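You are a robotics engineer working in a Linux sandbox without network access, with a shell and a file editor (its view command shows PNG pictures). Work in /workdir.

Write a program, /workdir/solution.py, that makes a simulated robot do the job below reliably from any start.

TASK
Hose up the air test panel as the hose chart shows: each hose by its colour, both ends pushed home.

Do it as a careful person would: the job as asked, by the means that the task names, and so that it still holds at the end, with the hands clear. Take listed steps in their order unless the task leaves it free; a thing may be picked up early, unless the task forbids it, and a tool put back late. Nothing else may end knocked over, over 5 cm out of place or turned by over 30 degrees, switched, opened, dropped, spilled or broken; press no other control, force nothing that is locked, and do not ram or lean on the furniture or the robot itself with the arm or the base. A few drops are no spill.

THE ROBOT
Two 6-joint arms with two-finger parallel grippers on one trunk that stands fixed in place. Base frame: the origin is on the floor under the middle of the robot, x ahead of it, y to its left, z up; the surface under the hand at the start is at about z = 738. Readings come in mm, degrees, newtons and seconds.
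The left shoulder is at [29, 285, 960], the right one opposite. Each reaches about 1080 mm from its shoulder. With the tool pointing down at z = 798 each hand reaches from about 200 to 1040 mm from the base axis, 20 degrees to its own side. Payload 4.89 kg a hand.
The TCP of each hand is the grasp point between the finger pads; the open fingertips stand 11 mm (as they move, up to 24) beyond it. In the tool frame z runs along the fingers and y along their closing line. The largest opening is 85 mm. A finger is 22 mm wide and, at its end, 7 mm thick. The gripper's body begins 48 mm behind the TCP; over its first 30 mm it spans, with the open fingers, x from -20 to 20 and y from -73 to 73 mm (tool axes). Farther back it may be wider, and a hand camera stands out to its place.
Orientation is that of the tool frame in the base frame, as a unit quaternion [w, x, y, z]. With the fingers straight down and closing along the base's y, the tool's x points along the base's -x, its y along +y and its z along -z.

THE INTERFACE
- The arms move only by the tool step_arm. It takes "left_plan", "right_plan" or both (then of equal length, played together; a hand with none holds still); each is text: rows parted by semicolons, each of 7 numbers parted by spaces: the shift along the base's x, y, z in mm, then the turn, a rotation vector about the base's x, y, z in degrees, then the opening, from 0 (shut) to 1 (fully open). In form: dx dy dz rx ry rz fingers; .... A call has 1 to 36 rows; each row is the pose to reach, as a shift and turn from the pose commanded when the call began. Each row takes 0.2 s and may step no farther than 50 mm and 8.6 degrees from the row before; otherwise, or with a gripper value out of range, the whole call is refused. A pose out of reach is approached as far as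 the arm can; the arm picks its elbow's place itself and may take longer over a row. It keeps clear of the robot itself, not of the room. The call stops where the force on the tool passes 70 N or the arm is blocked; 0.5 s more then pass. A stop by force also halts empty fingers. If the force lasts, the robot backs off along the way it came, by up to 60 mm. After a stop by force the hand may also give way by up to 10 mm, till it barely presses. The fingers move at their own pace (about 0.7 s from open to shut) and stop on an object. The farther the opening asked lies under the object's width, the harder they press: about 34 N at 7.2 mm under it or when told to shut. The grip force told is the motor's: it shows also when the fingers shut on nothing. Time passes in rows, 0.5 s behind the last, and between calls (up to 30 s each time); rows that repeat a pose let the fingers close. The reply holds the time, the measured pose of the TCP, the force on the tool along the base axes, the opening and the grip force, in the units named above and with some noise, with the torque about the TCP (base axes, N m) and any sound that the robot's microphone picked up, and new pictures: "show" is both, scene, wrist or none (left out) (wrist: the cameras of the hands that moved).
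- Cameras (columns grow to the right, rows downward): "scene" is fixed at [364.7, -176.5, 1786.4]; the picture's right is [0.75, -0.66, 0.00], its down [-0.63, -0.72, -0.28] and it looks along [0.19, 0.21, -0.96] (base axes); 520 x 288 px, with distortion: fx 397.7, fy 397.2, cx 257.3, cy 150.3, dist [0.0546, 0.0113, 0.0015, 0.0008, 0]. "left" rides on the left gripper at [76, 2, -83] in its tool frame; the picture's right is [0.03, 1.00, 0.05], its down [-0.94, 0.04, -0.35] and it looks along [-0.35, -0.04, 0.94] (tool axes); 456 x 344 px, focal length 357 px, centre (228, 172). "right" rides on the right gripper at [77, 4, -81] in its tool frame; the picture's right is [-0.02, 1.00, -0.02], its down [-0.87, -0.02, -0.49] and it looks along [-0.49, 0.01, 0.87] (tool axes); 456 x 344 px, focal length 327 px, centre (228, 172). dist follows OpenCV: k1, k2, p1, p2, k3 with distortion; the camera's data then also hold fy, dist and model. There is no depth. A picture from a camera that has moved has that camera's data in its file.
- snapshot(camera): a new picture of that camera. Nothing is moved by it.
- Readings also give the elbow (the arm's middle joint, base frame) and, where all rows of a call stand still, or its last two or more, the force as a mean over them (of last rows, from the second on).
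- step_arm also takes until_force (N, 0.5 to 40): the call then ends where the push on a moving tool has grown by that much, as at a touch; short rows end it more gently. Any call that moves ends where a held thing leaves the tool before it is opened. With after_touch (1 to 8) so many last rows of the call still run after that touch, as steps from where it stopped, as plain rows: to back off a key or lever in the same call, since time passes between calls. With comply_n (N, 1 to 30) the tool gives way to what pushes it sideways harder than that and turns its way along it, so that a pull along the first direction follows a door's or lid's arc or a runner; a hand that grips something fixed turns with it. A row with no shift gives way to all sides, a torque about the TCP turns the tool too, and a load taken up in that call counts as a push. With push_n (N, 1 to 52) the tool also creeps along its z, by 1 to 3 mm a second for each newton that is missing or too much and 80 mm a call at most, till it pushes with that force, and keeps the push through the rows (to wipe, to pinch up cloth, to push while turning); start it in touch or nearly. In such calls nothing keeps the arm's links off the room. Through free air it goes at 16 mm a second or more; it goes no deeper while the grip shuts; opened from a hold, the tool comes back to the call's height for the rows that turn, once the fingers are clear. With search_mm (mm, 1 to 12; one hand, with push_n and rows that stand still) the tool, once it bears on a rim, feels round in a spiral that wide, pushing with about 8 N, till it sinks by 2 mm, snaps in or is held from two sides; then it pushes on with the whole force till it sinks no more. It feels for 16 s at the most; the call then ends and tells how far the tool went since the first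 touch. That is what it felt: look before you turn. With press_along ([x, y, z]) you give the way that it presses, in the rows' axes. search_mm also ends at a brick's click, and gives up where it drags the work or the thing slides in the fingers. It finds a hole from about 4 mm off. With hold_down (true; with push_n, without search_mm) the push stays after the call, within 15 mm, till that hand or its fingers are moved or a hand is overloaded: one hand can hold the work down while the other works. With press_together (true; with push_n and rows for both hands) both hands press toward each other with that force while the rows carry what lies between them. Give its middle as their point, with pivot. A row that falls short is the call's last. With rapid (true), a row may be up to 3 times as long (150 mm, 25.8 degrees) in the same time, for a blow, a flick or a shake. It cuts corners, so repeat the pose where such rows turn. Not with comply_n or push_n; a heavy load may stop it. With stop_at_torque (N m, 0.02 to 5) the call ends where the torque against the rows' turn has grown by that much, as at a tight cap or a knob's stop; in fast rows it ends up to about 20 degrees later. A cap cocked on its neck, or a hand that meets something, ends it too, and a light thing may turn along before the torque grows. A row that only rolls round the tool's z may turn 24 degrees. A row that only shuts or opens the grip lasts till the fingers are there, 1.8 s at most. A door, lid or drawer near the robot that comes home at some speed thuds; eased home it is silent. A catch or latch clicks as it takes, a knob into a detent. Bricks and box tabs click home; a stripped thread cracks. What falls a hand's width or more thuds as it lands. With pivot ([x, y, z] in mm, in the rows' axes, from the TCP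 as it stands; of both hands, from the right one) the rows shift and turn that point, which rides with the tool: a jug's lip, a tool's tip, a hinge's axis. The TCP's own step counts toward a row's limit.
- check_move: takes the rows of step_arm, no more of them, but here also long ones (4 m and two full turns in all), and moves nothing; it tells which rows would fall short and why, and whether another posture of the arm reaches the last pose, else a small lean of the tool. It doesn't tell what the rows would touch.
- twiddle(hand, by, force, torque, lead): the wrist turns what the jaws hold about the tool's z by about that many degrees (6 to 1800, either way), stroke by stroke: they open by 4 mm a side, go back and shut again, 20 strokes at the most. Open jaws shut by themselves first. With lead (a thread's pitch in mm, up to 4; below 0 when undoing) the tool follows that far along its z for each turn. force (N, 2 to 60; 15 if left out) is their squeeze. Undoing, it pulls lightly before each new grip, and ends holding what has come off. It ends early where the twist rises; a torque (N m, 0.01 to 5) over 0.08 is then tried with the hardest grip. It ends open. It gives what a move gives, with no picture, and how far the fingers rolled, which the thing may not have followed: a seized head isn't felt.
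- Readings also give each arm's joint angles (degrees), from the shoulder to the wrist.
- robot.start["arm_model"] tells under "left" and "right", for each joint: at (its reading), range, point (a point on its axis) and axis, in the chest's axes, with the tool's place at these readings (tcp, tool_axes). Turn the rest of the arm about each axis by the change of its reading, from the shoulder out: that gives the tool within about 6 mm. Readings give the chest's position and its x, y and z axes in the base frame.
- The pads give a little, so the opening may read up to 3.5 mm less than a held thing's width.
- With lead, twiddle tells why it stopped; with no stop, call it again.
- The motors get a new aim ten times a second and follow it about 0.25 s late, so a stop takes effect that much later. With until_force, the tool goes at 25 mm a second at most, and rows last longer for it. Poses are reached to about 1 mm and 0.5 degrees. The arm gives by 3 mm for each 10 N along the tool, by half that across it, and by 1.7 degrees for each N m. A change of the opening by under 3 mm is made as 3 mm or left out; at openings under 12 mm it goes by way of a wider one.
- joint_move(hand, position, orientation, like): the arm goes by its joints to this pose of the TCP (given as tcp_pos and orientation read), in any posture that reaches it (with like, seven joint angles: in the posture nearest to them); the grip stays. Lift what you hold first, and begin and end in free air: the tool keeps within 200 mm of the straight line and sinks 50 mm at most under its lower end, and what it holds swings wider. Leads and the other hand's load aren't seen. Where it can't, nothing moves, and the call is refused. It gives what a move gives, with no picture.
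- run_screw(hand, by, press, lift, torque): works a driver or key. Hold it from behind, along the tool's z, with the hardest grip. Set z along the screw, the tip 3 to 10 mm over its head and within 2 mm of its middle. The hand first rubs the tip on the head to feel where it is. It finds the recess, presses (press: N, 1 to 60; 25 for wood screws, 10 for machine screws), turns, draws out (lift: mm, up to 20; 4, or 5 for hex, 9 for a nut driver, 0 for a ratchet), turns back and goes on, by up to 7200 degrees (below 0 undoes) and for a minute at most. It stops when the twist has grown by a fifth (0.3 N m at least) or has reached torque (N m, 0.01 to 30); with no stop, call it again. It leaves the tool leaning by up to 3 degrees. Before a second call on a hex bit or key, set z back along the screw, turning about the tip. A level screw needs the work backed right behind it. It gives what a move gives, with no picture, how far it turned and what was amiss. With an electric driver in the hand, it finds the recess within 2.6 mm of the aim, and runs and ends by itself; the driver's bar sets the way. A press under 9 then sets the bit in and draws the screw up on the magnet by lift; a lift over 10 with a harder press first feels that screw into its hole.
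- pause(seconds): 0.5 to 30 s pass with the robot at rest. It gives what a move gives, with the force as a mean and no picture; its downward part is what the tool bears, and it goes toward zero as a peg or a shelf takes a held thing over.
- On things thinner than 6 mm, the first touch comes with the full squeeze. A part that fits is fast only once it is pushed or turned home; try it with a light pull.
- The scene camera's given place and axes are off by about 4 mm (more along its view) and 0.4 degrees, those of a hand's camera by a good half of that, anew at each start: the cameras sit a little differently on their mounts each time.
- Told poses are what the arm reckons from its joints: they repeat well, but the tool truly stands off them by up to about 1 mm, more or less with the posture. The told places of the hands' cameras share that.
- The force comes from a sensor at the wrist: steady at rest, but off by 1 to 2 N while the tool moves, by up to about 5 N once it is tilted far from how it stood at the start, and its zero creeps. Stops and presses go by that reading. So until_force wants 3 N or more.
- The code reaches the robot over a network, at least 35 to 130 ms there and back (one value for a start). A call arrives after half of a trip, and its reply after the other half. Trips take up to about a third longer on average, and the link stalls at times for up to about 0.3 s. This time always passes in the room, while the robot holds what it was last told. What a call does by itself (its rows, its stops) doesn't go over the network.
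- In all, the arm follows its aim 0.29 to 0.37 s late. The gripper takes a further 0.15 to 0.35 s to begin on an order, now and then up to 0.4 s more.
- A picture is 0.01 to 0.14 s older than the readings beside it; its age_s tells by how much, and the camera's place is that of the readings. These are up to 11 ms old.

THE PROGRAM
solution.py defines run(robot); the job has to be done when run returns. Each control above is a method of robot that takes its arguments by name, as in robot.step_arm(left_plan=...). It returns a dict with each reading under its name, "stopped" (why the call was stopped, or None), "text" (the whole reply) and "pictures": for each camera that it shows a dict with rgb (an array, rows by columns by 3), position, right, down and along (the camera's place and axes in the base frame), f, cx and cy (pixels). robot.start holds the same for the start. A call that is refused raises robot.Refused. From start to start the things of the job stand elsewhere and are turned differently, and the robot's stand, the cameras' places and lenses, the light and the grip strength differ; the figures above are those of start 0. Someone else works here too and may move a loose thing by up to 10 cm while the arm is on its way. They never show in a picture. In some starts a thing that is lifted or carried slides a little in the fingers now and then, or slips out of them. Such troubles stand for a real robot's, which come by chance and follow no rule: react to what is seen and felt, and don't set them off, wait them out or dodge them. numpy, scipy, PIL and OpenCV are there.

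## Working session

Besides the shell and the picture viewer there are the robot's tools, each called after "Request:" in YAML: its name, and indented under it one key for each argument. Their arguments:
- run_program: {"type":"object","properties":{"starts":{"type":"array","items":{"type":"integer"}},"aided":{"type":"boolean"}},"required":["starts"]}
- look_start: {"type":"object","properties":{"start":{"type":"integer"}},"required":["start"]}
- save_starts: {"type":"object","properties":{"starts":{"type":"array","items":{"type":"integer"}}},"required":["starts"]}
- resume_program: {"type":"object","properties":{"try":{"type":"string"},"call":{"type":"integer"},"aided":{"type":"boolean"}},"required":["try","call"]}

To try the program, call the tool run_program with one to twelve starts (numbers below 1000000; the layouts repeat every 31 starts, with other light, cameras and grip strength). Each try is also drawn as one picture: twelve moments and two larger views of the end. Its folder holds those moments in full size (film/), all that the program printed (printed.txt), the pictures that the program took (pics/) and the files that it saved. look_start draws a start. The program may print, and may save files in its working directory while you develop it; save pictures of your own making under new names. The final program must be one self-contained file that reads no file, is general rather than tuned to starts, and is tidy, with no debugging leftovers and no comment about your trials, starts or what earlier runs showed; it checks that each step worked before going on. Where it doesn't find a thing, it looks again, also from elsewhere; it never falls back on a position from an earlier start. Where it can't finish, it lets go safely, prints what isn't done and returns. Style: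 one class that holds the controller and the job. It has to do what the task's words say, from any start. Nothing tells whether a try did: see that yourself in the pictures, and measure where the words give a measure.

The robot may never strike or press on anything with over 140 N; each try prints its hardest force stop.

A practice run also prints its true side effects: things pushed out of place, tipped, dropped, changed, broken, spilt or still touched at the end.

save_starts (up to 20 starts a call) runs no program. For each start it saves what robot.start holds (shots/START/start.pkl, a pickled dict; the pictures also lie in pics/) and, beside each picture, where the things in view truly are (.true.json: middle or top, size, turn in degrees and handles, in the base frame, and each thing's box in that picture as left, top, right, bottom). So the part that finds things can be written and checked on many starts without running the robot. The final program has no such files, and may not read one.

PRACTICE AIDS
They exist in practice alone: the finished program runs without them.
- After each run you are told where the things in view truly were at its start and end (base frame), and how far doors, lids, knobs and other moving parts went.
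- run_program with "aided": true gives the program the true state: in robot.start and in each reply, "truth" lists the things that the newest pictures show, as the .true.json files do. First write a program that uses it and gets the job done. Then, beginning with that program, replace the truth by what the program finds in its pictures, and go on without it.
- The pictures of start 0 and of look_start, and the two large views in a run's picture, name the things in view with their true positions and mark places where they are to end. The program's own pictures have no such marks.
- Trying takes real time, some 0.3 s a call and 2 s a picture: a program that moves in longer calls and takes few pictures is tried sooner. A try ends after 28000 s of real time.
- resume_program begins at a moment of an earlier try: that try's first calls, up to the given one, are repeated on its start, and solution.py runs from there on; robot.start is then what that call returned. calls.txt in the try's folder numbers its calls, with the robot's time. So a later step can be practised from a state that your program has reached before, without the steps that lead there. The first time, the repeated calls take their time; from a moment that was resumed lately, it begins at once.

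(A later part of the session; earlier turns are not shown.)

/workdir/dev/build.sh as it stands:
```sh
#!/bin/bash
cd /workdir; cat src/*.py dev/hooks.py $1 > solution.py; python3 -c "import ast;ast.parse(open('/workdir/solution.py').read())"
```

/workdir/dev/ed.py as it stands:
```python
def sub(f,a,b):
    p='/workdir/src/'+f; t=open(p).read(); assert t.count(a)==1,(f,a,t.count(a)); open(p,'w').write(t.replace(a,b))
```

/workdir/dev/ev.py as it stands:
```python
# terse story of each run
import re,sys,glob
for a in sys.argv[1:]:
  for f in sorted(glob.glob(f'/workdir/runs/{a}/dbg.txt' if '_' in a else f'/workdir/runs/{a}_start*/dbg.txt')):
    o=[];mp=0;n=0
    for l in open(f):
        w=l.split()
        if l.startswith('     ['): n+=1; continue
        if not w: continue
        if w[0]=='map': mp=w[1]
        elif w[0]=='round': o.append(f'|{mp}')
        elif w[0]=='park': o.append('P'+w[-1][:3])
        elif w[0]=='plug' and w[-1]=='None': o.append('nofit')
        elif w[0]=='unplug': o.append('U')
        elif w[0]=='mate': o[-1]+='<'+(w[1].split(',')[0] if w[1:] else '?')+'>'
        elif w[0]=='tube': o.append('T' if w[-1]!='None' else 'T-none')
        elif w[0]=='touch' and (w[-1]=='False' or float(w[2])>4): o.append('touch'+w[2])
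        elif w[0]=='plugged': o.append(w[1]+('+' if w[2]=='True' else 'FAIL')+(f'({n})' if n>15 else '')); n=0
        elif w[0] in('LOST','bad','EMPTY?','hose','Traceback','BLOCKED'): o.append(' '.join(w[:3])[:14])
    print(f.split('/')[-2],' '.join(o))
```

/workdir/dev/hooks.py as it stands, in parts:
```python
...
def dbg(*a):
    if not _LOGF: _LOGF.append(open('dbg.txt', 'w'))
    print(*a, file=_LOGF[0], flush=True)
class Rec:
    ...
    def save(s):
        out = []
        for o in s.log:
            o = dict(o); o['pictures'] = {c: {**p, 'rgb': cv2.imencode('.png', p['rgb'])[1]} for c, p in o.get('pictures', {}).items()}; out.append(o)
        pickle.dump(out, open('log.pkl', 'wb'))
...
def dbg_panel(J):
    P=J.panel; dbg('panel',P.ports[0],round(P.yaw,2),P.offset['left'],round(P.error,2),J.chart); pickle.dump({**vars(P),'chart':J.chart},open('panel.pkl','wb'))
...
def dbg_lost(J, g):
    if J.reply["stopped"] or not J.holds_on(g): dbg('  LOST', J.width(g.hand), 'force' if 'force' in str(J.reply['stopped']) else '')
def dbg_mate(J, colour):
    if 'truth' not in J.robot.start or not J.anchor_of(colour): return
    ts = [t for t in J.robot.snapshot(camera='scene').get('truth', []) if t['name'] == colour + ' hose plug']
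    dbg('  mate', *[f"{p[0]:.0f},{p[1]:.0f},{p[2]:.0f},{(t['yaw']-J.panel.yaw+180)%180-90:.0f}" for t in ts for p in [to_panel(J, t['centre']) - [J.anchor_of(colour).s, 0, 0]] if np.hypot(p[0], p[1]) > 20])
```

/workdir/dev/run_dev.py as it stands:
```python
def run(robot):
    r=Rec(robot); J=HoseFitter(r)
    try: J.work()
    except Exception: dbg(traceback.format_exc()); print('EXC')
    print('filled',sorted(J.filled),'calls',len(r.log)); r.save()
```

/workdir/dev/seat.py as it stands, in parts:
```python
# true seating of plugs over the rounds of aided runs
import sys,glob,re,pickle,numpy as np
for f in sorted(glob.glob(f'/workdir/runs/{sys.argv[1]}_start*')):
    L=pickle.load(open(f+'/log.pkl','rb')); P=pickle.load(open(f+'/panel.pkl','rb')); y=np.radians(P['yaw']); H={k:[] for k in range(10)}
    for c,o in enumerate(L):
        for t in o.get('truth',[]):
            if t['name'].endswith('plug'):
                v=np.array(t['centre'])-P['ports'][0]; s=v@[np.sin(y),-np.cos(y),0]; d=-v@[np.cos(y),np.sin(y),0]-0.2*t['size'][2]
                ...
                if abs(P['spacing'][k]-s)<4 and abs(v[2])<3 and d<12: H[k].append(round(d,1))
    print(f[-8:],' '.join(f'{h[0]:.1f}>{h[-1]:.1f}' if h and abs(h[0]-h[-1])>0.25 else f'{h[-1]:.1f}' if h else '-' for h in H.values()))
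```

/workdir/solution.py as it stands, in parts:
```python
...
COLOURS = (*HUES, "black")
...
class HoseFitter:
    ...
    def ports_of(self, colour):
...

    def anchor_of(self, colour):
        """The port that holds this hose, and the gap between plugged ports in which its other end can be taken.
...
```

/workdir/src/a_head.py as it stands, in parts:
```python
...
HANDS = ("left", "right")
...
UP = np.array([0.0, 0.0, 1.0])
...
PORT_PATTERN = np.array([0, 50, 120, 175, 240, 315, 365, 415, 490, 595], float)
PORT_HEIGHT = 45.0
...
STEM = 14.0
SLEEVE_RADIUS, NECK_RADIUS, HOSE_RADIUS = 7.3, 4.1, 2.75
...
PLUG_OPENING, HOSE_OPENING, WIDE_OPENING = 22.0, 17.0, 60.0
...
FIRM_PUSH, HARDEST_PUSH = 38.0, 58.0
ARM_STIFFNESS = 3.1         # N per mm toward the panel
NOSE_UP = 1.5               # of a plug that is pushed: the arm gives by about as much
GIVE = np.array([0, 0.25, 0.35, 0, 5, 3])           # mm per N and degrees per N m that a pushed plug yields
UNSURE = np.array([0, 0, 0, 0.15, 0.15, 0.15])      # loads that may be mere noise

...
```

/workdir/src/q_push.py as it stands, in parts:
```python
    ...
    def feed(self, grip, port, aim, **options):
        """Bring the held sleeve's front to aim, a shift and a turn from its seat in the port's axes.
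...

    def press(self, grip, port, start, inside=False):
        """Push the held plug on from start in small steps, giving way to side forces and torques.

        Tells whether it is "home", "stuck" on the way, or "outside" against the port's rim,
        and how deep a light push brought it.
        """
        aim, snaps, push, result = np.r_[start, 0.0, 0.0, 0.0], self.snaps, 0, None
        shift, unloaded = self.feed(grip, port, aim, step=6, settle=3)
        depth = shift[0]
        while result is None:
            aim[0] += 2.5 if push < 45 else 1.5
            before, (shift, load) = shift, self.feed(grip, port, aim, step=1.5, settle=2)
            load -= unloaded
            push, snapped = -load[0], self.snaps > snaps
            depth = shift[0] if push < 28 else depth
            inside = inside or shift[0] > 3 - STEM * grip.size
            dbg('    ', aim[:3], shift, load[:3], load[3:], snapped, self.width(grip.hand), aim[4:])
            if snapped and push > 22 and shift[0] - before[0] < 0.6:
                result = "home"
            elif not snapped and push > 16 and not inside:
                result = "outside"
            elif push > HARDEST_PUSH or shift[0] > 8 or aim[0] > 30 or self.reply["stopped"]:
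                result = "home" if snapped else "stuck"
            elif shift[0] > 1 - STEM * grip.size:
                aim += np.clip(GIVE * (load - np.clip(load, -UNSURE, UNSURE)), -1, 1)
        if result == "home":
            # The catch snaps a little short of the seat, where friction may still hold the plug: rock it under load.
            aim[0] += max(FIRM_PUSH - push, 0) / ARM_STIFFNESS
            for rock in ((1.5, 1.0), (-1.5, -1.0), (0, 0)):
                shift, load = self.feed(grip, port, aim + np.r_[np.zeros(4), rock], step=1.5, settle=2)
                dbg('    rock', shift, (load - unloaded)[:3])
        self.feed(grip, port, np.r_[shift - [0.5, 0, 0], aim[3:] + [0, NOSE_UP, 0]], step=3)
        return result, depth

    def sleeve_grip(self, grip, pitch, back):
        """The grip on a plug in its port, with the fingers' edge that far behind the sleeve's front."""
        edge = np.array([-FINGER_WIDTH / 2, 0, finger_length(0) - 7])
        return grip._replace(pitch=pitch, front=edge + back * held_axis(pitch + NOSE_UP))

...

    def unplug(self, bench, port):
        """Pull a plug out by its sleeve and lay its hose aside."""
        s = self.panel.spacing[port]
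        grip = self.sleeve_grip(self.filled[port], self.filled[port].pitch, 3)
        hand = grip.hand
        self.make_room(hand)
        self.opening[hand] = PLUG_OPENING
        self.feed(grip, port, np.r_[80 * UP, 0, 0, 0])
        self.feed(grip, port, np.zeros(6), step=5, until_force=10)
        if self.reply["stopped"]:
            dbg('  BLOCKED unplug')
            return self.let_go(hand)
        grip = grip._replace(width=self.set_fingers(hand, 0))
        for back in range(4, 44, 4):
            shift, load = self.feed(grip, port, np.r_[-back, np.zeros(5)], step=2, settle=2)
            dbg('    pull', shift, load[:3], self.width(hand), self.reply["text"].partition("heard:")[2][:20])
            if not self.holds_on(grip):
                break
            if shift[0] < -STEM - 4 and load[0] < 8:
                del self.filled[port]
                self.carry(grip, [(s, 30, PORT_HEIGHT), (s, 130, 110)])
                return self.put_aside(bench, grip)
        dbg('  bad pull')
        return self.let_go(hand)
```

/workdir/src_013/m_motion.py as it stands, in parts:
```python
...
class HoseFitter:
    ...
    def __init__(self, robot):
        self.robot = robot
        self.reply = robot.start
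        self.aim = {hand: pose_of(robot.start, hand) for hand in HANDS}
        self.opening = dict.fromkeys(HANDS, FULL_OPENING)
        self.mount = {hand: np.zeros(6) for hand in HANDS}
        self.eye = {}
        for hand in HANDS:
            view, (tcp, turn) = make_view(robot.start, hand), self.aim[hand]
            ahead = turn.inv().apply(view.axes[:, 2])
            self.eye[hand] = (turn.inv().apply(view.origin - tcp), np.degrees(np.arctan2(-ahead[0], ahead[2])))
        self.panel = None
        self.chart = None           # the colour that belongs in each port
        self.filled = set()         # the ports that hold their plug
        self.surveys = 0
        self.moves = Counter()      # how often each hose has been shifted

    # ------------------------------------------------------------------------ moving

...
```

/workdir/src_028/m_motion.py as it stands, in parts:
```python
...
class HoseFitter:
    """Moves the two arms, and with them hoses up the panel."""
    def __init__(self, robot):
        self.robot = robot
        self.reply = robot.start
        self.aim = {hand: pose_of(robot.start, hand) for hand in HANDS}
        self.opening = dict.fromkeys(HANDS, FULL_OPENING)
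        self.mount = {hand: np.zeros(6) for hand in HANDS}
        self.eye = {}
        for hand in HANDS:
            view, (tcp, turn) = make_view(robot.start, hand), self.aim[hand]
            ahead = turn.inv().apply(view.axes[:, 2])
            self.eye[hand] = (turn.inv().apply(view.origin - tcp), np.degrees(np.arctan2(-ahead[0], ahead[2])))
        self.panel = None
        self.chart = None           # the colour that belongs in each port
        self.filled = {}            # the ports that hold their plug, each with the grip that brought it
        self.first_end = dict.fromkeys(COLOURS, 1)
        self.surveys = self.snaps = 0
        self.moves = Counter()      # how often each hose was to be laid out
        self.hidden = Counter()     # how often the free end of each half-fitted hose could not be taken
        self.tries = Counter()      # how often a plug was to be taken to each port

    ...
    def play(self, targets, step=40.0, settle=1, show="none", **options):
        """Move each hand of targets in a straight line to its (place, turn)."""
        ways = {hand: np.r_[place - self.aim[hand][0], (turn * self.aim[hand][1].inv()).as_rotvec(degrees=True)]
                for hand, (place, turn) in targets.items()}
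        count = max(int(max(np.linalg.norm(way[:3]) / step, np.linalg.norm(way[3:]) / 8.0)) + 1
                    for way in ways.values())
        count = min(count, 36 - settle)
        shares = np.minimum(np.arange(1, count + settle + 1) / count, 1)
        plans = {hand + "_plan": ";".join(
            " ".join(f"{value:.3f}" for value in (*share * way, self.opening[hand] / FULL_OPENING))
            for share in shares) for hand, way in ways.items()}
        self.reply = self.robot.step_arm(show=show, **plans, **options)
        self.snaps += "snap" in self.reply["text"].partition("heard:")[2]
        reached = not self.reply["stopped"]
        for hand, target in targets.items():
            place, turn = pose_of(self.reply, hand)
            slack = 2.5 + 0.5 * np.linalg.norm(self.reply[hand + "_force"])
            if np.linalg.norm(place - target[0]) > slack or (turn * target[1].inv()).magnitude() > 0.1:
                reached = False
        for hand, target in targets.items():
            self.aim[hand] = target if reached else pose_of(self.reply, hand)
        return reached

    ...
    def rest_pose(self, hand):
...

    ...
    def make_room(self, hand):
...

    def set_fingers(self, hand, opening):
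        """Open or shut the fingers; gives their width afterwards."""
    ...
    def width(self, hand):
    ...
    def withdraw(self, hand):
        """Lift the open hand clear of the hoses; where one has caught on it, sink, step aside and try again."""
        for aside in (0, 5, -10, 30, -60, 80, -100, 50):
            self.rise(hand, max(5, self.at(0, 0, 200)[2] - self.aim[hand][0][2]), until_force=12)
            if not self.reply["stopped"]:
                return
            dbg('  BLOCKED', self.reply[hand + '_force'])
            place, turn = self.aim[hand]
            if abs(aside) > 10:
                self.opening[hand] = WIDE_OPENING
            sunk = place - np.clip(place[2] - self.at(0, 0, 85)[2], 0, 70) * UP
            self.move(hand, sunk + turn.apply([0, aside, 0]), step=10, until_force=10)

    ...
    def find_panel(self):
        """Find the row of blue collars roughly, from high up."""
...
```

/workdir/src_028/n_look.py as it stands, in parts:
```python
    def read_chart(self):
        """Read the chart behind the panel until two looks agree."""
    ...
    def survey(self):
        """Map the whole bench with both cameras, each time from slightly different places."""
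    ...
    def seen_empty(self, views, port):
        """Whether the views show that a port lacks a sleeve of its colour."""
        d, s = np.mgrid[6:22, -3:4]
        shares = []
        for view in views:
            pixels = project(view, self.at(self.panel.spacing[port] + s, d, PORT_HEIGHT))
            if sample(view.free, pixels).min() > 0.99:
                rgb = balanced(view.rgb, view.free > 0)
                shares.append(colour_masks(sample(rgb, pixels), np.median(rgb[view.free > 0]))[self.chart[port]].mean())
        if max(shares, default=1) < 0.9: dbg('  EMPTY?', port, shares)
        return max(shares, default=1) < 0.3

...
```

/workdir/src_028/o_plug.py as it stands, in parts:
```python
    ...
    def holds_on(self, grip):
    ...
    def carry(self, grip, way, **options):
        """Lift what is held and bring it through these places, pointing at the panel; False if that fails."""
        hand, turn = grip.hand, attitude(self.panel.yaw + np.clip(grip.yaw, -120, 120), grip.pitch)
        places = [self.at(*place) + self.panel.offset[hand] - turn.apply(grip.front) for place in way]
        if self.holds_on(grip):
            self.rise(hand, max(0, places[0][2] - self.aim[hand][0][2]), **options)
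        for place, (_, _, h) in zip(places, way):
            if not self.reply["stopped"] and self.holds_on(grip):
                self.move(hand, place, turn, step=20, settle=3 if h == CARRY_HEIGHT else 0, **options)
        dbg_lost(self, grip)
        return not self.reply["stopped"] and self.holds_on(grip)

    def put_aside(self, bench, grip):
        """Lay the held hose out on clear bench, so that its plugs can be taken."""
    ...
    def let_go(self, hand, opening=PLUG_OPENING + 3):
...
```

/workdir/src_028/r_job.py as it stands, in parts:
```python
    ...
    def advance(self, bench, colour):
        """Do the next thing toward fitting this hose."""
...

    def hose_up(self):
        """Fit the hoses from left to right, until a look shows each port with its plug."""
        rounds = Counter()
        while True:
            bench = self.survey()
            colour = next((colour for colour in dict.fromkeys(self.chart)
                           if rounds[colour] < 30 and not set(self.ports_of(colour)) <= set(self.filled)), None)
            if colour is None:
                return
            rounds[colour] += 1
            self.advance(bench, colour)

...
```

```bash
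cd /workdir; python3 - <<'E'
import sys; sys.path.insert(0,'dev')
from ed import sub
p='/workdir/src/q_push.py'; t=open(p).read()
a=t.index('    def press('); b=t.index('    def sleeve_grip(')
t=t[:a]+'''    def press(self, grip, port, start, inside=False):
        """Push the held plug on from start in small steps, giving way to side forces and torques.

        Tells whether it is "home", "stuck" on the way, or "outside" against the port's rim,
        and how deep a light push brought it.
        """
        aim, rock, snaps, result = np.r_[start, 0.0, 0.0, 0.0], ROCK, self.heard["snap"], None
        shift, unloaded = self.feed(grip, port, aim, step=6, settle=3)
        push, depth = 0, shift[0]
        while result is None:
            aim[0], rock = aim[0] + (2.5 if push < 45 else 1.5), -rock
            before, (shift, load) = shift, self.feed(grip, port, aim + rock * (push > 25), step=1.5, settle=2)
            load -= unloaded
            push, snapped = -load[0], self.heard["snap"] > snaps
            depth = shift[0] if push < 28 else depth
            inside = inside or shift[0] > 3 - STEM * grip.size
            dbg('    ', aim[:3], shift, load[:3], load[3:], snapped, self.width(grip.hand), aim[4:])
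            if snapped and push > 22 and shift[0] - before[0] < 0.6:
                result = "home"
            elif not snapped and push > 16 and not inside:
                result = "outside"
            elif push > HARDEST_PUSH or shift[0] > 8 or aim[0] > 30 or self.reply["stopped"]:
                result = "home" if snapped else "stuck"
            elif shift[0] > 1 - STEM * grip.size:
                aim += np.clip(GIVE * (load - np.clip(load, -UNSURE, UNSURE)), -1, 1)
        if result == "home":
            shift = self.rock_home(grip, port, aim, FIRM_PUSH - push)
        self.feed(grip, port, np.r_[shift - [0.5, 0, 0], aim[3:] + [0, NOSE_UP, 0]], step=3)
        return result, depth

    def rock_home(self, grip, port, aim, harder):
        """Push that much harder and rock the plug, as friction may hold it just short of its seat; gives its shift."""
        for rock in (ROCK, -ROCK, 0):
            shift, load = self.feed(grip, port, aim + rock + np.r_[harder / ARM_STIFFNESS, np.zeros(5)], step=1.5, settle=2)
            dbg('    rock', shift, load[:3])
        return shift

'''+t[b:]
a=t.index('    def unplug(')
t=t[:a]+'''    def take_fitted(self, port):
        """Take hold of the plug in a port; gives the grip, or None."""
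        grip = self.sleeve_grip(self.filled[port], self.filled[port].pitch, 4)
        self.make_room(grip.hand)
        self.opening[grip.hand] = PLUG_OPENING
        self.feed(grip, port, np.r_[80 * UP, 0, 0, 0])
        self.feed(grip, port, np.zeros(6), step=5, until_force=10)
        if self.reply["stopped"] or self.set_fingers(grip.hand, 0) < 1.5 * SLEEVE_RADIUS:
            dbg('  BLOCKED fitted')
            return self.let_go(grip.hand)
        return grip._replace(width=self.width(grip.hand))

    def press_again(self, port):
        """Make sure that the plug in a port still sits at its stop."""
        grip = self.take_fitted(port)
        if grip:
            shift = self.rock_home(grip, port, np.zeros(6), HARDEST_PUSH - 10)
            self.feed(grip, port, np.r_[shift - [0.5, 0, 0], 0, NOSE_UP, 0], step=3)
            self.let_go(grip.hand)

    def unplug(self, bench, port):
        """Pull a plug out by its sleeve and lay its hose aside."""
        grip, s = self.take_fitted(port), self.panel.spacing[port]
        if not grip:
            return
        for back in range(4, 44, 4):
            shift, load = self.feed(grip, port, np.r_[-back, np.zeros(5)], step=2, settle=2)
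            dbg('    pull', shift, load[:3], self.width(grip.hand))
            if not self.holds_on(grip):
                break
            if shift[0] < -STEM - 4 and load[0] < 8:
                del self.filled[port]
                self.heard["pop"] -= 1
                self.carry(grip, [(s, 30, PORT_HEIGHT), (s, 130, 110)])
                self.put_aside(bench, grip)
                return
        dbg('  bad pull')
        self.tugs += 1
        self.let_go(grip.hand)
'''
open(p,'w').write(t)
sub('a_head.py','UNSURE = ','ROCK = np.array([0, 0, 0, 0, 1.7, 1.0])             # how far a plug is rocked under load\nUNSURE = ')
sub('m_motion.py','''        self.surveys = self.snaps = 0
''','''        self.surveys = 0
        self.tugs = 0               # how often a hand was held back by a hose
        self.heard = Counter()      # the ports' sounds: a plug snaps in and pops out
''')
sub('m_motion.py','''        self.snaps += "snap" in self.reply["text"].partition("heard:")[2]
''','''        self.heard.update(sound for sound in ("snap", "pop") if sound in self.reply["text"].partition("heard:")[2])
''')
sub('m_motion.py','''            place, turn = self.aim[hand]
            if abs(aside)''','''            self.tugs += 1
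            place, turn = self.aim[hand]
            if abs(aside)''')
sub('o_plug.py','''        dbg_lost(self, grip)
''','''        dbg_lost(self, grip)
        self.tugs += bool(self.reply["stopped"]) and self.holds_on(grip)
''')
sub('m_motion.py','self.first_end = dict.fromkeys(COLOURS, 1)','self.first_end = dict.fromkeys(COLOURS, 1)      # the side from which each hose is fitted')
sub('n_look.py',"        if max(shares, default=1) < 0.9: dbg('  EMPTY?', port, shares)\n","        dbg_empty(port, shares)\n")
p='/workdir/src/r_job.py'; t=open(p).read()
t=t[:t.index('    def hose_up(')]+'''    def missing(self):
        """The colours of the hoses that lack a plug in a port, from left to right."""
        return [colour for colour in dict.fromkeys(self.chart) if not set(self.ports_of(colour)) <= set(self.filled)]

    def hose_up(self):
        """Fit the hoses from left to right, until a look shows each port with its plug."""
        rounds = Counter()
        while True:
            bench = self.survey()
            colour = next((colour for colour in self.missing() if rounds[colour] < 30), None)
            if colour is None:
                break
            rounds[colour] += 1
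            self.advance(bench, colour)
        if self.tugs or self.heard["pop"] > 0:
            dbg('AGAIN', self.tugs, self.heard)
            for port in sorted(self.filled):
                self.press_again(port)
            self.survey()

    def work(self):
        """Do the job and leave the hands clear; gives what is not done, or None."""
        try:
            if not self.find_panel():
                return "the panel's ports were not found, so no hose is fitted"
            if not self.read_chart():
                return "the hose chart could not be read, so no hose is fitted"
            dbg_panel(self)
            self.hose_up()
        except self.robot.Refused as refusal:
            for hand in HANDS:
                self.let_go(hand)
            return f"{len(PORT_PATTERN) - len(self.filled)} plugs are not in, as a move was refused ({refusal})"
        finally:
            self.play({hand: self.rest_pose(hand) for hand in HANDS})
        return "these hoses are not home at both ends: " + ", ".join(self.missing()) if self.missing() else None
'''
open(p,'w').write(t)
open('/workdir/dev/run_final.py','w').write('''

def run(robot):
    undone = HoseFitter(robot).work()
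    print(f"Not done: {undone}." if undone else "All hoses are fitted as the chart shows.")
''')
open('/workdir/dev/hooks.py','a').write('''def dbg_empty(port, shares):
    if max(shares, default=1) < 0.9: dbg('  EMPTY?', port, shares)
''')
open('/workdir/dev/run_dev.py','w').write('''def run(robot):
    r=Rec(robot); J=HoseFitter(r); J.tugs=int(FORCE_AGAIN and round(robot.start['left_tcp_pos'][0]*10)%3==0)
    try: print(J.work())
    except Exception: dbg(traceback.format_exc()); print('EXC')
    print('filled',len(J.filled)); r.save()
FORCE_AGAIN=True
''')
t=open('dev/ev.py').read().replace("'Traceback',","'Traceback','AGAIN',"); open('dev/ev.py','w').write(t)
t=open('dev/seat.py').read().replace("f'{h[0]:.1f}>{h[-1]:.1f}' if h and abs(h[0]-h[-1])>0.25 else ",""); open('dev/seat.py','w').write(t)
t=open('dev/hooks.py').read().replace("if 'truth' not in J.robot.start or not J.anchor_of(colour): return","if 'truth' not in J.robot.start or colour not in J.missing(): return"); open('dev/hooks.py','w').write(t)
E
cat > dev/final.sh <<'E'
#!/bin/bash
cd /workdir; cat src/*.py dev/run_final.py | grep -v '^ *dbg[_a-z]*(' > solution.py; python3 -c "import ast;ast.parse(open('/workdir/solution.py').read())"; grep -n dbg solution.py; wc -l solution.py
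E
chmod +x dev/final.sh; dev/final.sh; dev/build.sh dev/run_dev.py
```

```text
1175 solution.py
```

Request:
run_program:
  starts: [12,13,14,15,16,33,34,37]
  aided: true

```text
start 12: the program ran to its end; ended at 1234 s after 578 calls; force stops 0; side effects: none; picture: runs/030_start12/film.png
truly, at the start (base frame, mm): green air hose middle [530.0, 272.0, 748.0]; green hose plug middle [621.0, 215.0, 750.0], turned -141.0 degrees; green hose plug middle [546.0, 168.0, 750.0], turned -150.0 degrees; blue air hose middle [575.0, 171.0, 750.0]; blue hose plug middle [673.0, 158.0, 750.0], turned -112.0 degrees; blue hose plug middle [650.0, 102.0, 750.0], turned -112.0 degrees; black air hose middle [602.0, 65.0, 747.0]; black hose plug middle [703.0, 51.0, 750.0], turned -115.0 degrees; black hose plug middle [677.0, -3.0, 750.0], turned -115.0 degrees; yellow air hose middle [622.0, -140.0, 747.0]; yellow hose plug middle [720.0, -112.0, 750.0], turned -91.0 degrees; yellow hose plug middle [719.0, -172.0, 750.0], turned -91.0 degrees; red air hose middle [522.0, -334.0, 747.0]; red hose plug middle [600.0, -265.0, 750.0], turned -67.0 degrees; red hose plug middle [625.0, -334.0, 750.0], turned -69.0 degrees; black regulator bonnet middle [524.0, -437.0, 780.0], turned -69.0 degrees
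truly, at the end (base frame, mm): green air hose middle [663.0, -113.0, 783.0]; green hose plug middle [758.0, -33.0, 787.0], turned -94.0 degrees; green hose plug middle [745.0, -207.0, 787.0], turned -94.0 degrees; blue air hose middle [684.0, 232.0, 780.0]; blue hose plug middle [781.0, 281.0, 787.0], turned -94.0 degrees; blue hose plug middle [773.0, 162.0, 787.0], turned -94.0 degrees; black air hose middle [656.0, -216.0, 784.0]; black hose plug middle [751.0, -133.0, 787.0], turned -94.0 degrees; black hose plug middle [738.0, -312.0, 788.0], turned -95.0 degrees; yellow air hose middle [684.0, 143.0, 782.0]; yellow hose plug middle [778.0, 231.0, 788.0], turned -93.0 degrees; yellow hose plug middle [764.0, 42.0, 787.0], turned -94.0 degrees; red air hose middle [675.0, 19.0, 781.0]; red hose plug middle [769.0, 107.0, 787.0], turned -94.0 degrees; red hose plug middle [755.0, -82.0, 788.0], turned -95.0 degrees; black regulator bonnet middle [524.0, -437.0, 780.0], turned -69.0 degrees
None
filled 10

start 13: the program ran to its end; ended at 1007 s after 490 calls; force stops 0; side effects: none; picture: runs/030_start13/film.png
truly, at the start (base frame, mm): green air hose middle [712.0, 275.0, 734.0]; green hose plug middle [808.0, 325.0, 738.0], turned -82.0 degrees; green hose plug middle [807.0, 214.0, 738.0], turned -111.0 degrees; blue air hose middle [721.0, 150.0, 736.0]; blue hose plug middle [821.0, 165.0, 738.0], turned -98.0 degrees; blue hose plug middle [814.0, 115.0, 738.0], turned -94.0 degrees; black air hose middle [727.0, 94.0, 737.0]; black hose plug middle [812.0, 43.0, 738.0], turned -137.0 degrees; black hose plug middle [787.0, 15.0, 738.0], turned -126.0 degrees; yellow air hose middle [709.0, -122.0, 734.0]; yellow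 hose plug middle [809.0, -126.0, 738.0], turned -106.0 degrees; yellow hose plug middle [792.0, -184.0, 738.0], turned -106.0 degrees; red air hose middle [606.0, -238.0, 734.0]; red hose plug middle [692.0, -182.0, 738.0], turned -76.0 degrees; red hose plug middle [710.0, -253.0, 738.0], turned -80.0 degrees; black regulator bonnet middle [598.0, -385.0, 769.0], turned -136.0 degrees
truly, at the end (base frame, mm): green air hose middle [752.0, -93.0, 769.0]; green hose plug middle [859.0, -29.0, 775.0], turned -103.0 degrees; green hose plug middle [819.0, -199.0, 775.0], turned -104.0 degrees; blue air hose middle [824.0, 241.0, 765.0]; blue hose plug middle [930.0, 278.0, 775.0], turned -103.0 degrees; blue hose plug middle [903.0, 161.0, 775.0], turned -103.0 degrees; black air hose middle [729.0, -193.0, 770.0]; black hose plug middle [836.0, -126.0, 775.0], turned -103.0 degrees; black hose plug middle [795.0, -301.0, 775.0], turned -103.0 degrees; yellow air hose middle [813.0, 159.0, 767.0]; yellow hose plug middle [919.0, 229.0, 775.0], turned -102.0 degrees; yellow hose plug middle [876.0, 44.0, 775.0], turned -104.0 degrees; red air hose middle [784.0, 35.0, 768.0]; red hose plug middle [890.0, 107.0, 775.0], turned -103.0 degrees; red hose plug middle [847.0, -77.0, 775.0], turned -104.0 degrees; red adjusting cap middle [549.0, -560.0, 740.0], turned -162.0 degrees
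None
filled 10

start 14: the program ran to its end; ended at 910 s after 438 calls; force stops 0; side effects: none; picture: runs/030_start14/film.png
truly, at the start (base frame, mm): green air hose middle [689.0, 174.0, 746.0]; green hose plug middle [750.0, 254.0, 746.0], turned -58.0 degrees; green hose plug middle [786.0, 205.0, 746.0], turned -52.0 degrees; blue air hose middle [643.0, 74.0, 745.0]; blue hose plug middle [701.0, 158.0, 746.0], turned -48.0 degrees; blue hose plug middle [741.0, 98.0, 746.0], turned -69.0 degrees; black air hose middle [685.0, 31.0, 745.0]; black hose plug middle [779.0, 29.0, 746.0], turned -107.0 degrees; black hose plug middle [778.0, 12.0, 746.0], turned -86.0 degrees; yellow air hose middle [677.0, -103.0, 743.0]; yellow hose plug middle [773.0, -73.0, 746.0], turned -90.0 degrees; yellow hose plug middle [773.0, -133.0, 746.0], turned -90.0 degrees; red air hose middle [643.0, -264.0, 743.0]; red hose plug middle [689.0, -176.0, 746.0], turned -44.0 degrees; red hose plug middle [726.0, -209.0, 746.0], turned -41.0 degrees; black regulator bonnet middle [654.0, -458.0, 776.0], turned -57.0 degrees
truly, at the end (base frame, mm): green air hose middle [752.0, -102.0, 777.0]; green hose plug middle [847.0, -22.0, 784.0], turned -93.0 degrees; blue air hose middle [774.0, 238.0, 773.0]; blue hose plug middle [871.0, 292.0, 784.0], turned -94.0 degrees; blue hose plug middle [862.0, 173.0, 783.0], turned -95.0 degrees; black air hose middle [745.0, -205.0, 779.0]; yellow air hose middle [775.0, 154.0, 775.0]; yellow hose plug middle [867.0, 242.0, 784.0], turned -93.0 degrees; yellow hose plug middle [853.0, 53.0, 784.0], turned -95.0 degrees; red air hose middle [765.0, 30.0, 776.0]; red hose plug middle [858.0, 117.0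, 784.0], turned -93.0 degrees; red hose plug middle [843.0, -71.0, 784.0], turned -95.0 degrees; red adjusting cap middle [600.0, -500.0, 748.0], turned -128.0 degrees; black regulator bonnet middle [654.0, -458.0, 776.0], turned -57.0 degrees; thrust bearing middle [722.0, -485.0, 743.0], turned -64.0 degrees
None
filled 10

start 15: the program ran to its end; ended at 1245 s after 611 calls; force stops 0; side effects: none; picture: runs/030_start15/film.png
truly, at the start (base frame, mm): green air hose middle [567.0, 239.0, 740.0]; green hose plug middle [670.0, 255.0, 741.0], turned -99.0 degrees; green hose plug middle [651.0, 176.0, 742.0], turned -110.0 degrees; blue air hose middle [653.0, 176.0, 738.0]; blue hose plug middle [754.0, 170.0, 741.0], turned -111.0 degrees; blue hose plug middle [732.0, 114.0, 741.0], turned -111.0 degrees; black air hose middle [695.0, 26.0, 738.0]; black hose plug middle [789.0, 85.0, 741.0], turned -77.0 degrees; black hose plug middle [790.0, -33.0, 741.0], turned -104.0 degrees; yellow air hose middle [669.0, -97.0, 738.0]; yellow hose plug middle [769.0, -66.0, 741.0], turned -92.0 degrees; yellow hose plug middle [761.0, -147.0, 741.0], turned -100.0 degrees; red air hose middle [649.0, -253.0, 738.0]; red hose plug middle [720.0, -180.0, 741.0], turned -68.0 degrees; red hose plug middle [750.0, -238.0, 741.0], turned -61.0 degrees; black regulator bonnet middle [701.0, -416.0, 774.0], turned -73.0 degrees
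truly, at the end (base frame, mm): green air hose middle [731.0, -100.0, 773.0]; green hose plug middle [811.0, -5.0, 779.0], turned -84.0 degrees; green hose plug middle [828.0, -179.0, 779.0], turned -86.0 degrees; blue air hose middle [692.0, 240.0, 768.0]; blue hose plug middle [779.0, 308.0, 779.0], turned -84.0 degrees; blue hose plug middle [791.0, 189.0, 778.0], turned -85.0 degrees; black air hose middle [742.0, -203.0, 774.0]; black hose plug middle [821.0, -104.0, 779.0], turned -84.0 degrees; black hose plug middle [838.0, -283.0, 779.0], turned -85.0 degrees; yellow air hose middle [708.0, 156.0, 770.0]; yellow hose plug middle [784.0, 258.0, 779.0], turned -83.0 degrees; yellow hose plug middle [803.0, 70.0, 779.0], turned -85.0 degrees; red air hose middle [721.0, 31.0, 772.0]; red hose plug middle [797.0, 134.0, 779.0], turned -84.0 degrees; red hose plug middle [815.0, -54.0, 779.0], turned -85.0 degrees; black regulator bonnet middle [701.0, -416.0, 774.0], turned -73.0 degrees
None
filled 10

start 16: the program ran to its end; ended at 1135 s after 522 calls; force stops 0; side effects: none; picture: runs/030_start16/film.png
truly, at the start (base frame, mm): green air hose middle [573.0, 235.0, 742.0]; green hose plug middle [670.0, 268.0, 746.0], turned -88.0 degrees; green hose plug middle [672.0, 208.0, 746.0], turned -88.0 degrees; blue air hose middle [576.0, 14.0, 745.0]; blue hose plug middle [666.0, 60.0, 746.0], turned -80.0 degrees; blue hose plug middle [677.0, 6.0, 747.0], turned -78.0 degrees; black air hose middle [668.0, -4.0, 742.0]; black hose plug middle [765.0, 31.0, 746.0], turned -87.0 degrees; black hose plug middle [768.0, -29.0, 746.0], turned -87.0 degrees; yellow air hose middle [685.0, -169.0, 742.0]; yellow hose plug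 middle [778.0, -122.0, 746.0], turned -80.0 degrees; yellow hose plug middle [786.0, -189.0, 746.0], turned -83.0 degrees; red air hose middle [773.0, -343.0, 742.0]; red hose plug middle [709.0, -275.0, 746.0], turned 12.0 degrees; red hose plug middle [789.0, -227.0, 746.0], turned -5.0 degrees
truly, at the end (base frame, mm): green air hose middle [742.0, -102.0, 776.0]; green hose plug middle [808.0, 4.0, 783.0], turned -75.0 degrees; green hose plug middle [851.0, -165.0, 783.0], turned -77.0 degrees; blue air hose middle [653.0, 228.0, 772.0]; blue hose plug middle [731.0, 309.0, 783.0], turned -75.0 degrees; blue hose plug middle [760.0, 194.0, 783.0], turned -76.0 degrees; black air hose middle [767.0, -202.0, 778.0]; black hose plug middle [832.0, -93.0, 783.0], turned -74.0 degrees; yellow air hose middle [681.0, 147.0, 774.0]; yellow hose plug middle [743.0, 260.0, 783.0], turned -74.0 degrees; yellow hose plug middle [789.0, 77.0, 783.0], turned -77.0 degrees; red air hose middle [711.0, 28.0, 776.0]; red hose plug middle [774.0, 139.0, 783.0], turned -74.0 degrees; red hose plug middle [820.0, -44.0, 783.0], turned -78.0 degrees; black regulator bonnet middle [739.0, -462.0, 778.0], turned -31.0 degrees
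None
filled 10

start 33: the program ran to its end; ended at 1005 s after 460 calls; force stops 0; side effects: none; picture: runs/030_start33/film.png
truly, at the start (base frame, mm): green air hose middle [664.0, 187.0, 749.0]; green hose plug middle [743.0, 249.0, 752.0], turned -69.0 degrees; green hose plug middle [764.0, 193.0, 752.0], turned -69.0 degrees; blue air hose middle [663.0, 163.0, 755.0]; blue hose plug middle [767.0, 139.0, 752.0], turned -99.0 degrees; blue hose plug middle [718.0, 91.0, 752.0], turned -128.0 degrees; black air hose middle [734.0, 10.0, 752.0]; black hose plug middle [834.0, 7.0, 753.0], turned -110.0 degrees; black hose plug middle [813.0, -50.0, 752.0], turned -109.0 degrees; yellow air hose middle [645.0, -45.0, 749.0]; yellow hose plug middle [741.0, -16.0, 752.0], turned -91.0 degrees; yellow hose plug middle [740.0, -76.0, 752.0], turned -91.0 degrees; red air hose middle [753.0, -186.0, 749.0]; red hose plug middle [851.0, -211.0, 752.0], turned -122.0 degrees; red hose plug middle [819.0, -262.0, 752.0], turned -122.0 degrees; black regulator bonnet middle [720.0, -453.0, 783.0], turned -44.0 degrees
truly, at the end (base frame, mm): green air hose middle [804.0, -122.0, 785.0]; green hose plug middle [885.0, -28.0, 790.0], turned -85.0 degrees; green hose plug middle [898.0, -202.0, 790.0], turned -86.0 degrees; blue air hose middle [773.0, 220.0, 778.0]; blue hose plug middle [861.0, 286.0, 790.0], turned -85.0 degrees; blue hose plug middle [870.0, 167.0, 789.0], turned -86.0 degrees; black air hose middle [812.0, -224.0, 789.0]; black hose plug middle [893.0, -128.0, 789.0], turned -85.0 degrees; black hose plug middle [906.0, -307.0, 790.0], turned -86.0 degrees; yellow air hose middle [787.0, 135.0, 781.0]; yellow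 hose plug middle [865.0, 236.0, 790.0], turned -85.0 degrees; yellow hose plug middle [879.0, 47.0, 790.0], turned -86.0 degrees; red air hose middle [796.0, 11.0, 782.0]; red hose plug middle [875.0, 111.0, 790.0], turned -85.0 degrees; red hose plug middle [889.0, -77.0, 789.0], turned -87.0 degrees; black regulator bonnet middle [720.0, -453.0, 783.0], turned -44.0 degrees
None
filled 10

start 34: the program ran to its end; ended at 1344 s after 623 calls; force stops 0; side effects: none; picture: runs/030_start34/film.png
truly, at the start (base frame, mm): green air hose middle [637.0, 275.0, 744.0]; green hose plug middle [733.0, 276.0, 747.0], turned -105.0 degrees; green hose plug middle [733.0, 250.0, 747.0], turned -90.0 degrees; blue air hose middle [625.0, 60.0, 744.0]; blue hose plug middle [673.0, 161.0, 747.0], turned -42.0 degrees; blue hose plug middle [734.0, 74.0, 747.0], turned -64.0 degrees; black air hose middle [686.0, -23.0, 744.0]; black hose plug middle [777.0, 25.0, 747.0], turned -79.0 degrees; black hose plug middle [789.0, -34.0, 747.0], turned -79.0 degrees; yellow air hose middle [684.0, -147.0, 746.0]; yellow hose plug middle [764.0, -82.0, 747.0], turned -68.0 degrees; yellow hose plug middle [787.0, -138.0, 747.0], turned -68.0 degrees; red air hose middle [679.0, -203.0, 746.0]; red hose plug middle [782.0, -194.0, 748.0], turned -98.0 degrees; red hose plug middle [769.0, -257.0, 747.0], turned -104.0 degrees; black regulator bonnet middle [785.0, -395.0, 777.0], turned -50.0 degrees
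truly, at the end (base frame, mm): green air hose middle [773.0, -103.0, 777.0]; green hose plug middle [845.0, -1.0, 784.0], turned -78.0 degrees; green hose plug middle [879.0, -172.0, 784.0], turned -79.0 degrees; blue air hose middle [702.0, 235.0, 786.0]; blue hose plug middle [785.0, 308.0, 784.0], turned -79.0 degrees; blue hose plug middle [808.0, 191.0, 784.0], turned -79.0 degrees; black air hose middle [794.0, -204.0, 777.0]; black hose plug middle [864.0, -99.0, 784.0], turned -79.0 degrees; black hose plug middle [899.0, -276.0, 784.0], turned -79.0 degrees; yellow air hose middle [726.0, 150.0, 783.0]; yellow hose plug middle [795.0, 259.0, 784.0], turned -79.0 degrees; yellow hose plug middle [831.0, 73.0, 784.0], turned -79.0 degrees; red air hose middle [750.0, 27.0, 777.0]; red hose plug middle [818.0, 136.0, 784.0], turned -78.0 degrees; red hose plug middle [855.0, -50.0, 784.0], turned -80.0 degrees
None
filled 10

start 37: the program ran to its end; ended at 1248 s after 569 calls; force stops 0; side effects: none; picture: runs/030_start37/film.png
truly, at the start (base frame, mm): green air hose middle [546.0, 346.0, 755.0]; green hose plug middle [649.0, 359.0, 756.0], turned -101.0 degrees; green hose plug middle [630.0, 284.0, 756.0], turned -109.0 degrees; blue air hose middle [597.0, 267.0, 753.0]; blue hose plug middle [712.0, 252.0, 756.0], turned -118.0 degrees; blue hose plug middle [590.0, 150.0, 756.0], turned 161.0 degrees; black air hose middle [627.0, -13.0, 752.0]; black hose plug middle [648.0, 89.0, 755.0], turned -30.0 degrees; black hose plug middle [726.0, 33.0, 755.0], turned -56.0 degrees; yellow air hose middle [653.0, -67.0, 763.0]; yellow hose plug middle [747.0, -52.0, 756.0], turned -96.0 degrees; yellow hose plug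 middle [743.0, -73.0, 756.0], turned -75.0 degrees; red air hose middle [547.0, -90.0, 752.0]; red hose plug middle [641.0, -83.0, 755.0], turned -102.0 degrees; red hose plug middle [644.0, -102.0, 755.0], turned -83.0 degrees; black regulator bonnet middle [646.0, -319.0, 786.0], turned -62.0 degrees
truly, at the end (base frame, mm): green air hose middle [682.0, -23.0, 788.0]; green hose plug middle [766.0, 67.0, 793.0], turned -87.0 degrees; green hose plug middle [773.0, -107.0, 793.0], turned -88.0 degrees; blue air hose middle [664.0, 310.0, 787.0]; blue hose plug middle [753.0, 382.0, 793.0], turned -87.0 degrees; blue hose plug middle [758.0, 262.0, 793.0], turned -88.0 degrees; black air hose middle [686.0, -126.0, 789.0]; black hose plug middle [770.0, -33.0, 793.0], turned -87.0 degrees; black hose plug middle [778.0, -212.0, 793.0], turned -88.0 degrees; yellow air hose middle [674.0, 234.0, 790.0]; yellow hose plug middle [756.0, 332.0, 793.0], turned -87.0 degrees; yellow hose plug middle [763.0, 142.0, 793.0], turned -88.0 degrees; red air hose middle [679.0, 109.0, 789.0]; red hose plug middle [761.0, 207.0, 793.0], turned -87.0 degrees; red hose plug middle [768.0, 17.0, 793.0], turned -88.0 degrees; red adjusting cap middle [607.0, -486.0, 758.0], turned -118.0 degrees
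None
filled 10
```

```bash
cd /workdir; python3 dev/ev.py 030; python3 dev/seat.py 030
```

```text
030_start12 |0 Pbla |1 Pblu |2 Pgre |3 0+<113> |4 2+ |5 1+<107> |6 4+ |7 3+<100> |8 6+ |9 5+<106> |10 8+ |11 7+<105> |12 9+ AGAIN 1 Counte
030_start13 |0 Pgre |1 Pblu |2 Pbla |3 0+(17)<?> |4 2+ |5 1+(20)<120> |6 4+ |7 3+<133> |8 6+ |9 5+<137> |10 8+ |11 7+<128> |12 9+
030_start14 |0 Pgre |1 Pbla T |3 0+<?> |4 2+ |5 1+<123> |6 4+ |7 3+<?> |8 6+ |9 5+<?> |10 8+ |11 7+<?> |12 9+
030_start15 |0 Pgre |1 0+<?> |2 2+ |3 Pbla |4 1+<106> |5 4+(23) |6 3+<98> |7 U |8 6+<-62> |9 3+ |10 5+<104> |11 8+ |12 7+<103> |13 U |14 9+<-80> |15 Pbla T |17 7+
030_start16 |0 Pgre |1 0+<126> |2 2+ |3 Pbla |4 1+<113> |5 4+ |6 Pred |7 3+<107> |8 U |9 6+<-46> |10 3+ |11 5+<?> |12 8+ |13 7+<?> |14 9+
030_start33 |0 Pblu |1 Pgre |2 0+<89> |3 2+ |4 Pbla |5 1+<122> |6 4+ |7 3+<122> |8 6+ |9 5+<122> |10 8+ |11 7+<127> |12 9+
030_start34 |0 Pgre T |2 0FAIL(20) LOST 0.0 |3 0+<87> |4 2+ |5 Pbla |6 1+<122> |7 4+ |8 3+<?> |9 6+ |10 5+(28)<?> |11 8+ |12 7+<?> |13 9+ AGAIN 1 Counte
030_start37 |0 Pgre |1 0+<132> |2 2+ |3 Pyel T |5 1+<111> |6 4+ |7 Pbla |8 3+<110> |9 6+ |10 5+<116> |11 8+ |12 7+<?> |13 9+ AGAIN 1 Counte
_start12 1.8 1.1 1.0 1.0 1.1 1.6 1.0 1.2 1.7 0.9
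_start13 1.3 0.8 0.9 1.3 0.6 0.5 1.3 0.8 0.7 0.9
_start14 0.8 1.0 0.8 0.5 0.6 1.0 1.2 1.4 1.7 1.8
_start15 0.6 0.6 0.5 0.0 0.4 -0.1 0.8 -0.2 0.3 0.7
_start16 0.7 1.0 0.7 0.6 1.2 0.7 0.8 1.2 0.4 1.1
_start33 1.3 1.0 1.2 0.3 1.1 0.7 0.4 0.2 0.7 0.5
_start34 1.0 0.6 0.9 1.6 0.9 1.4 0.9 1.5 0.8 1.1
_start37 1.7 0.7 1.4 0.6 1.1 1.1 1.0 1.0 0.9 0.0
```

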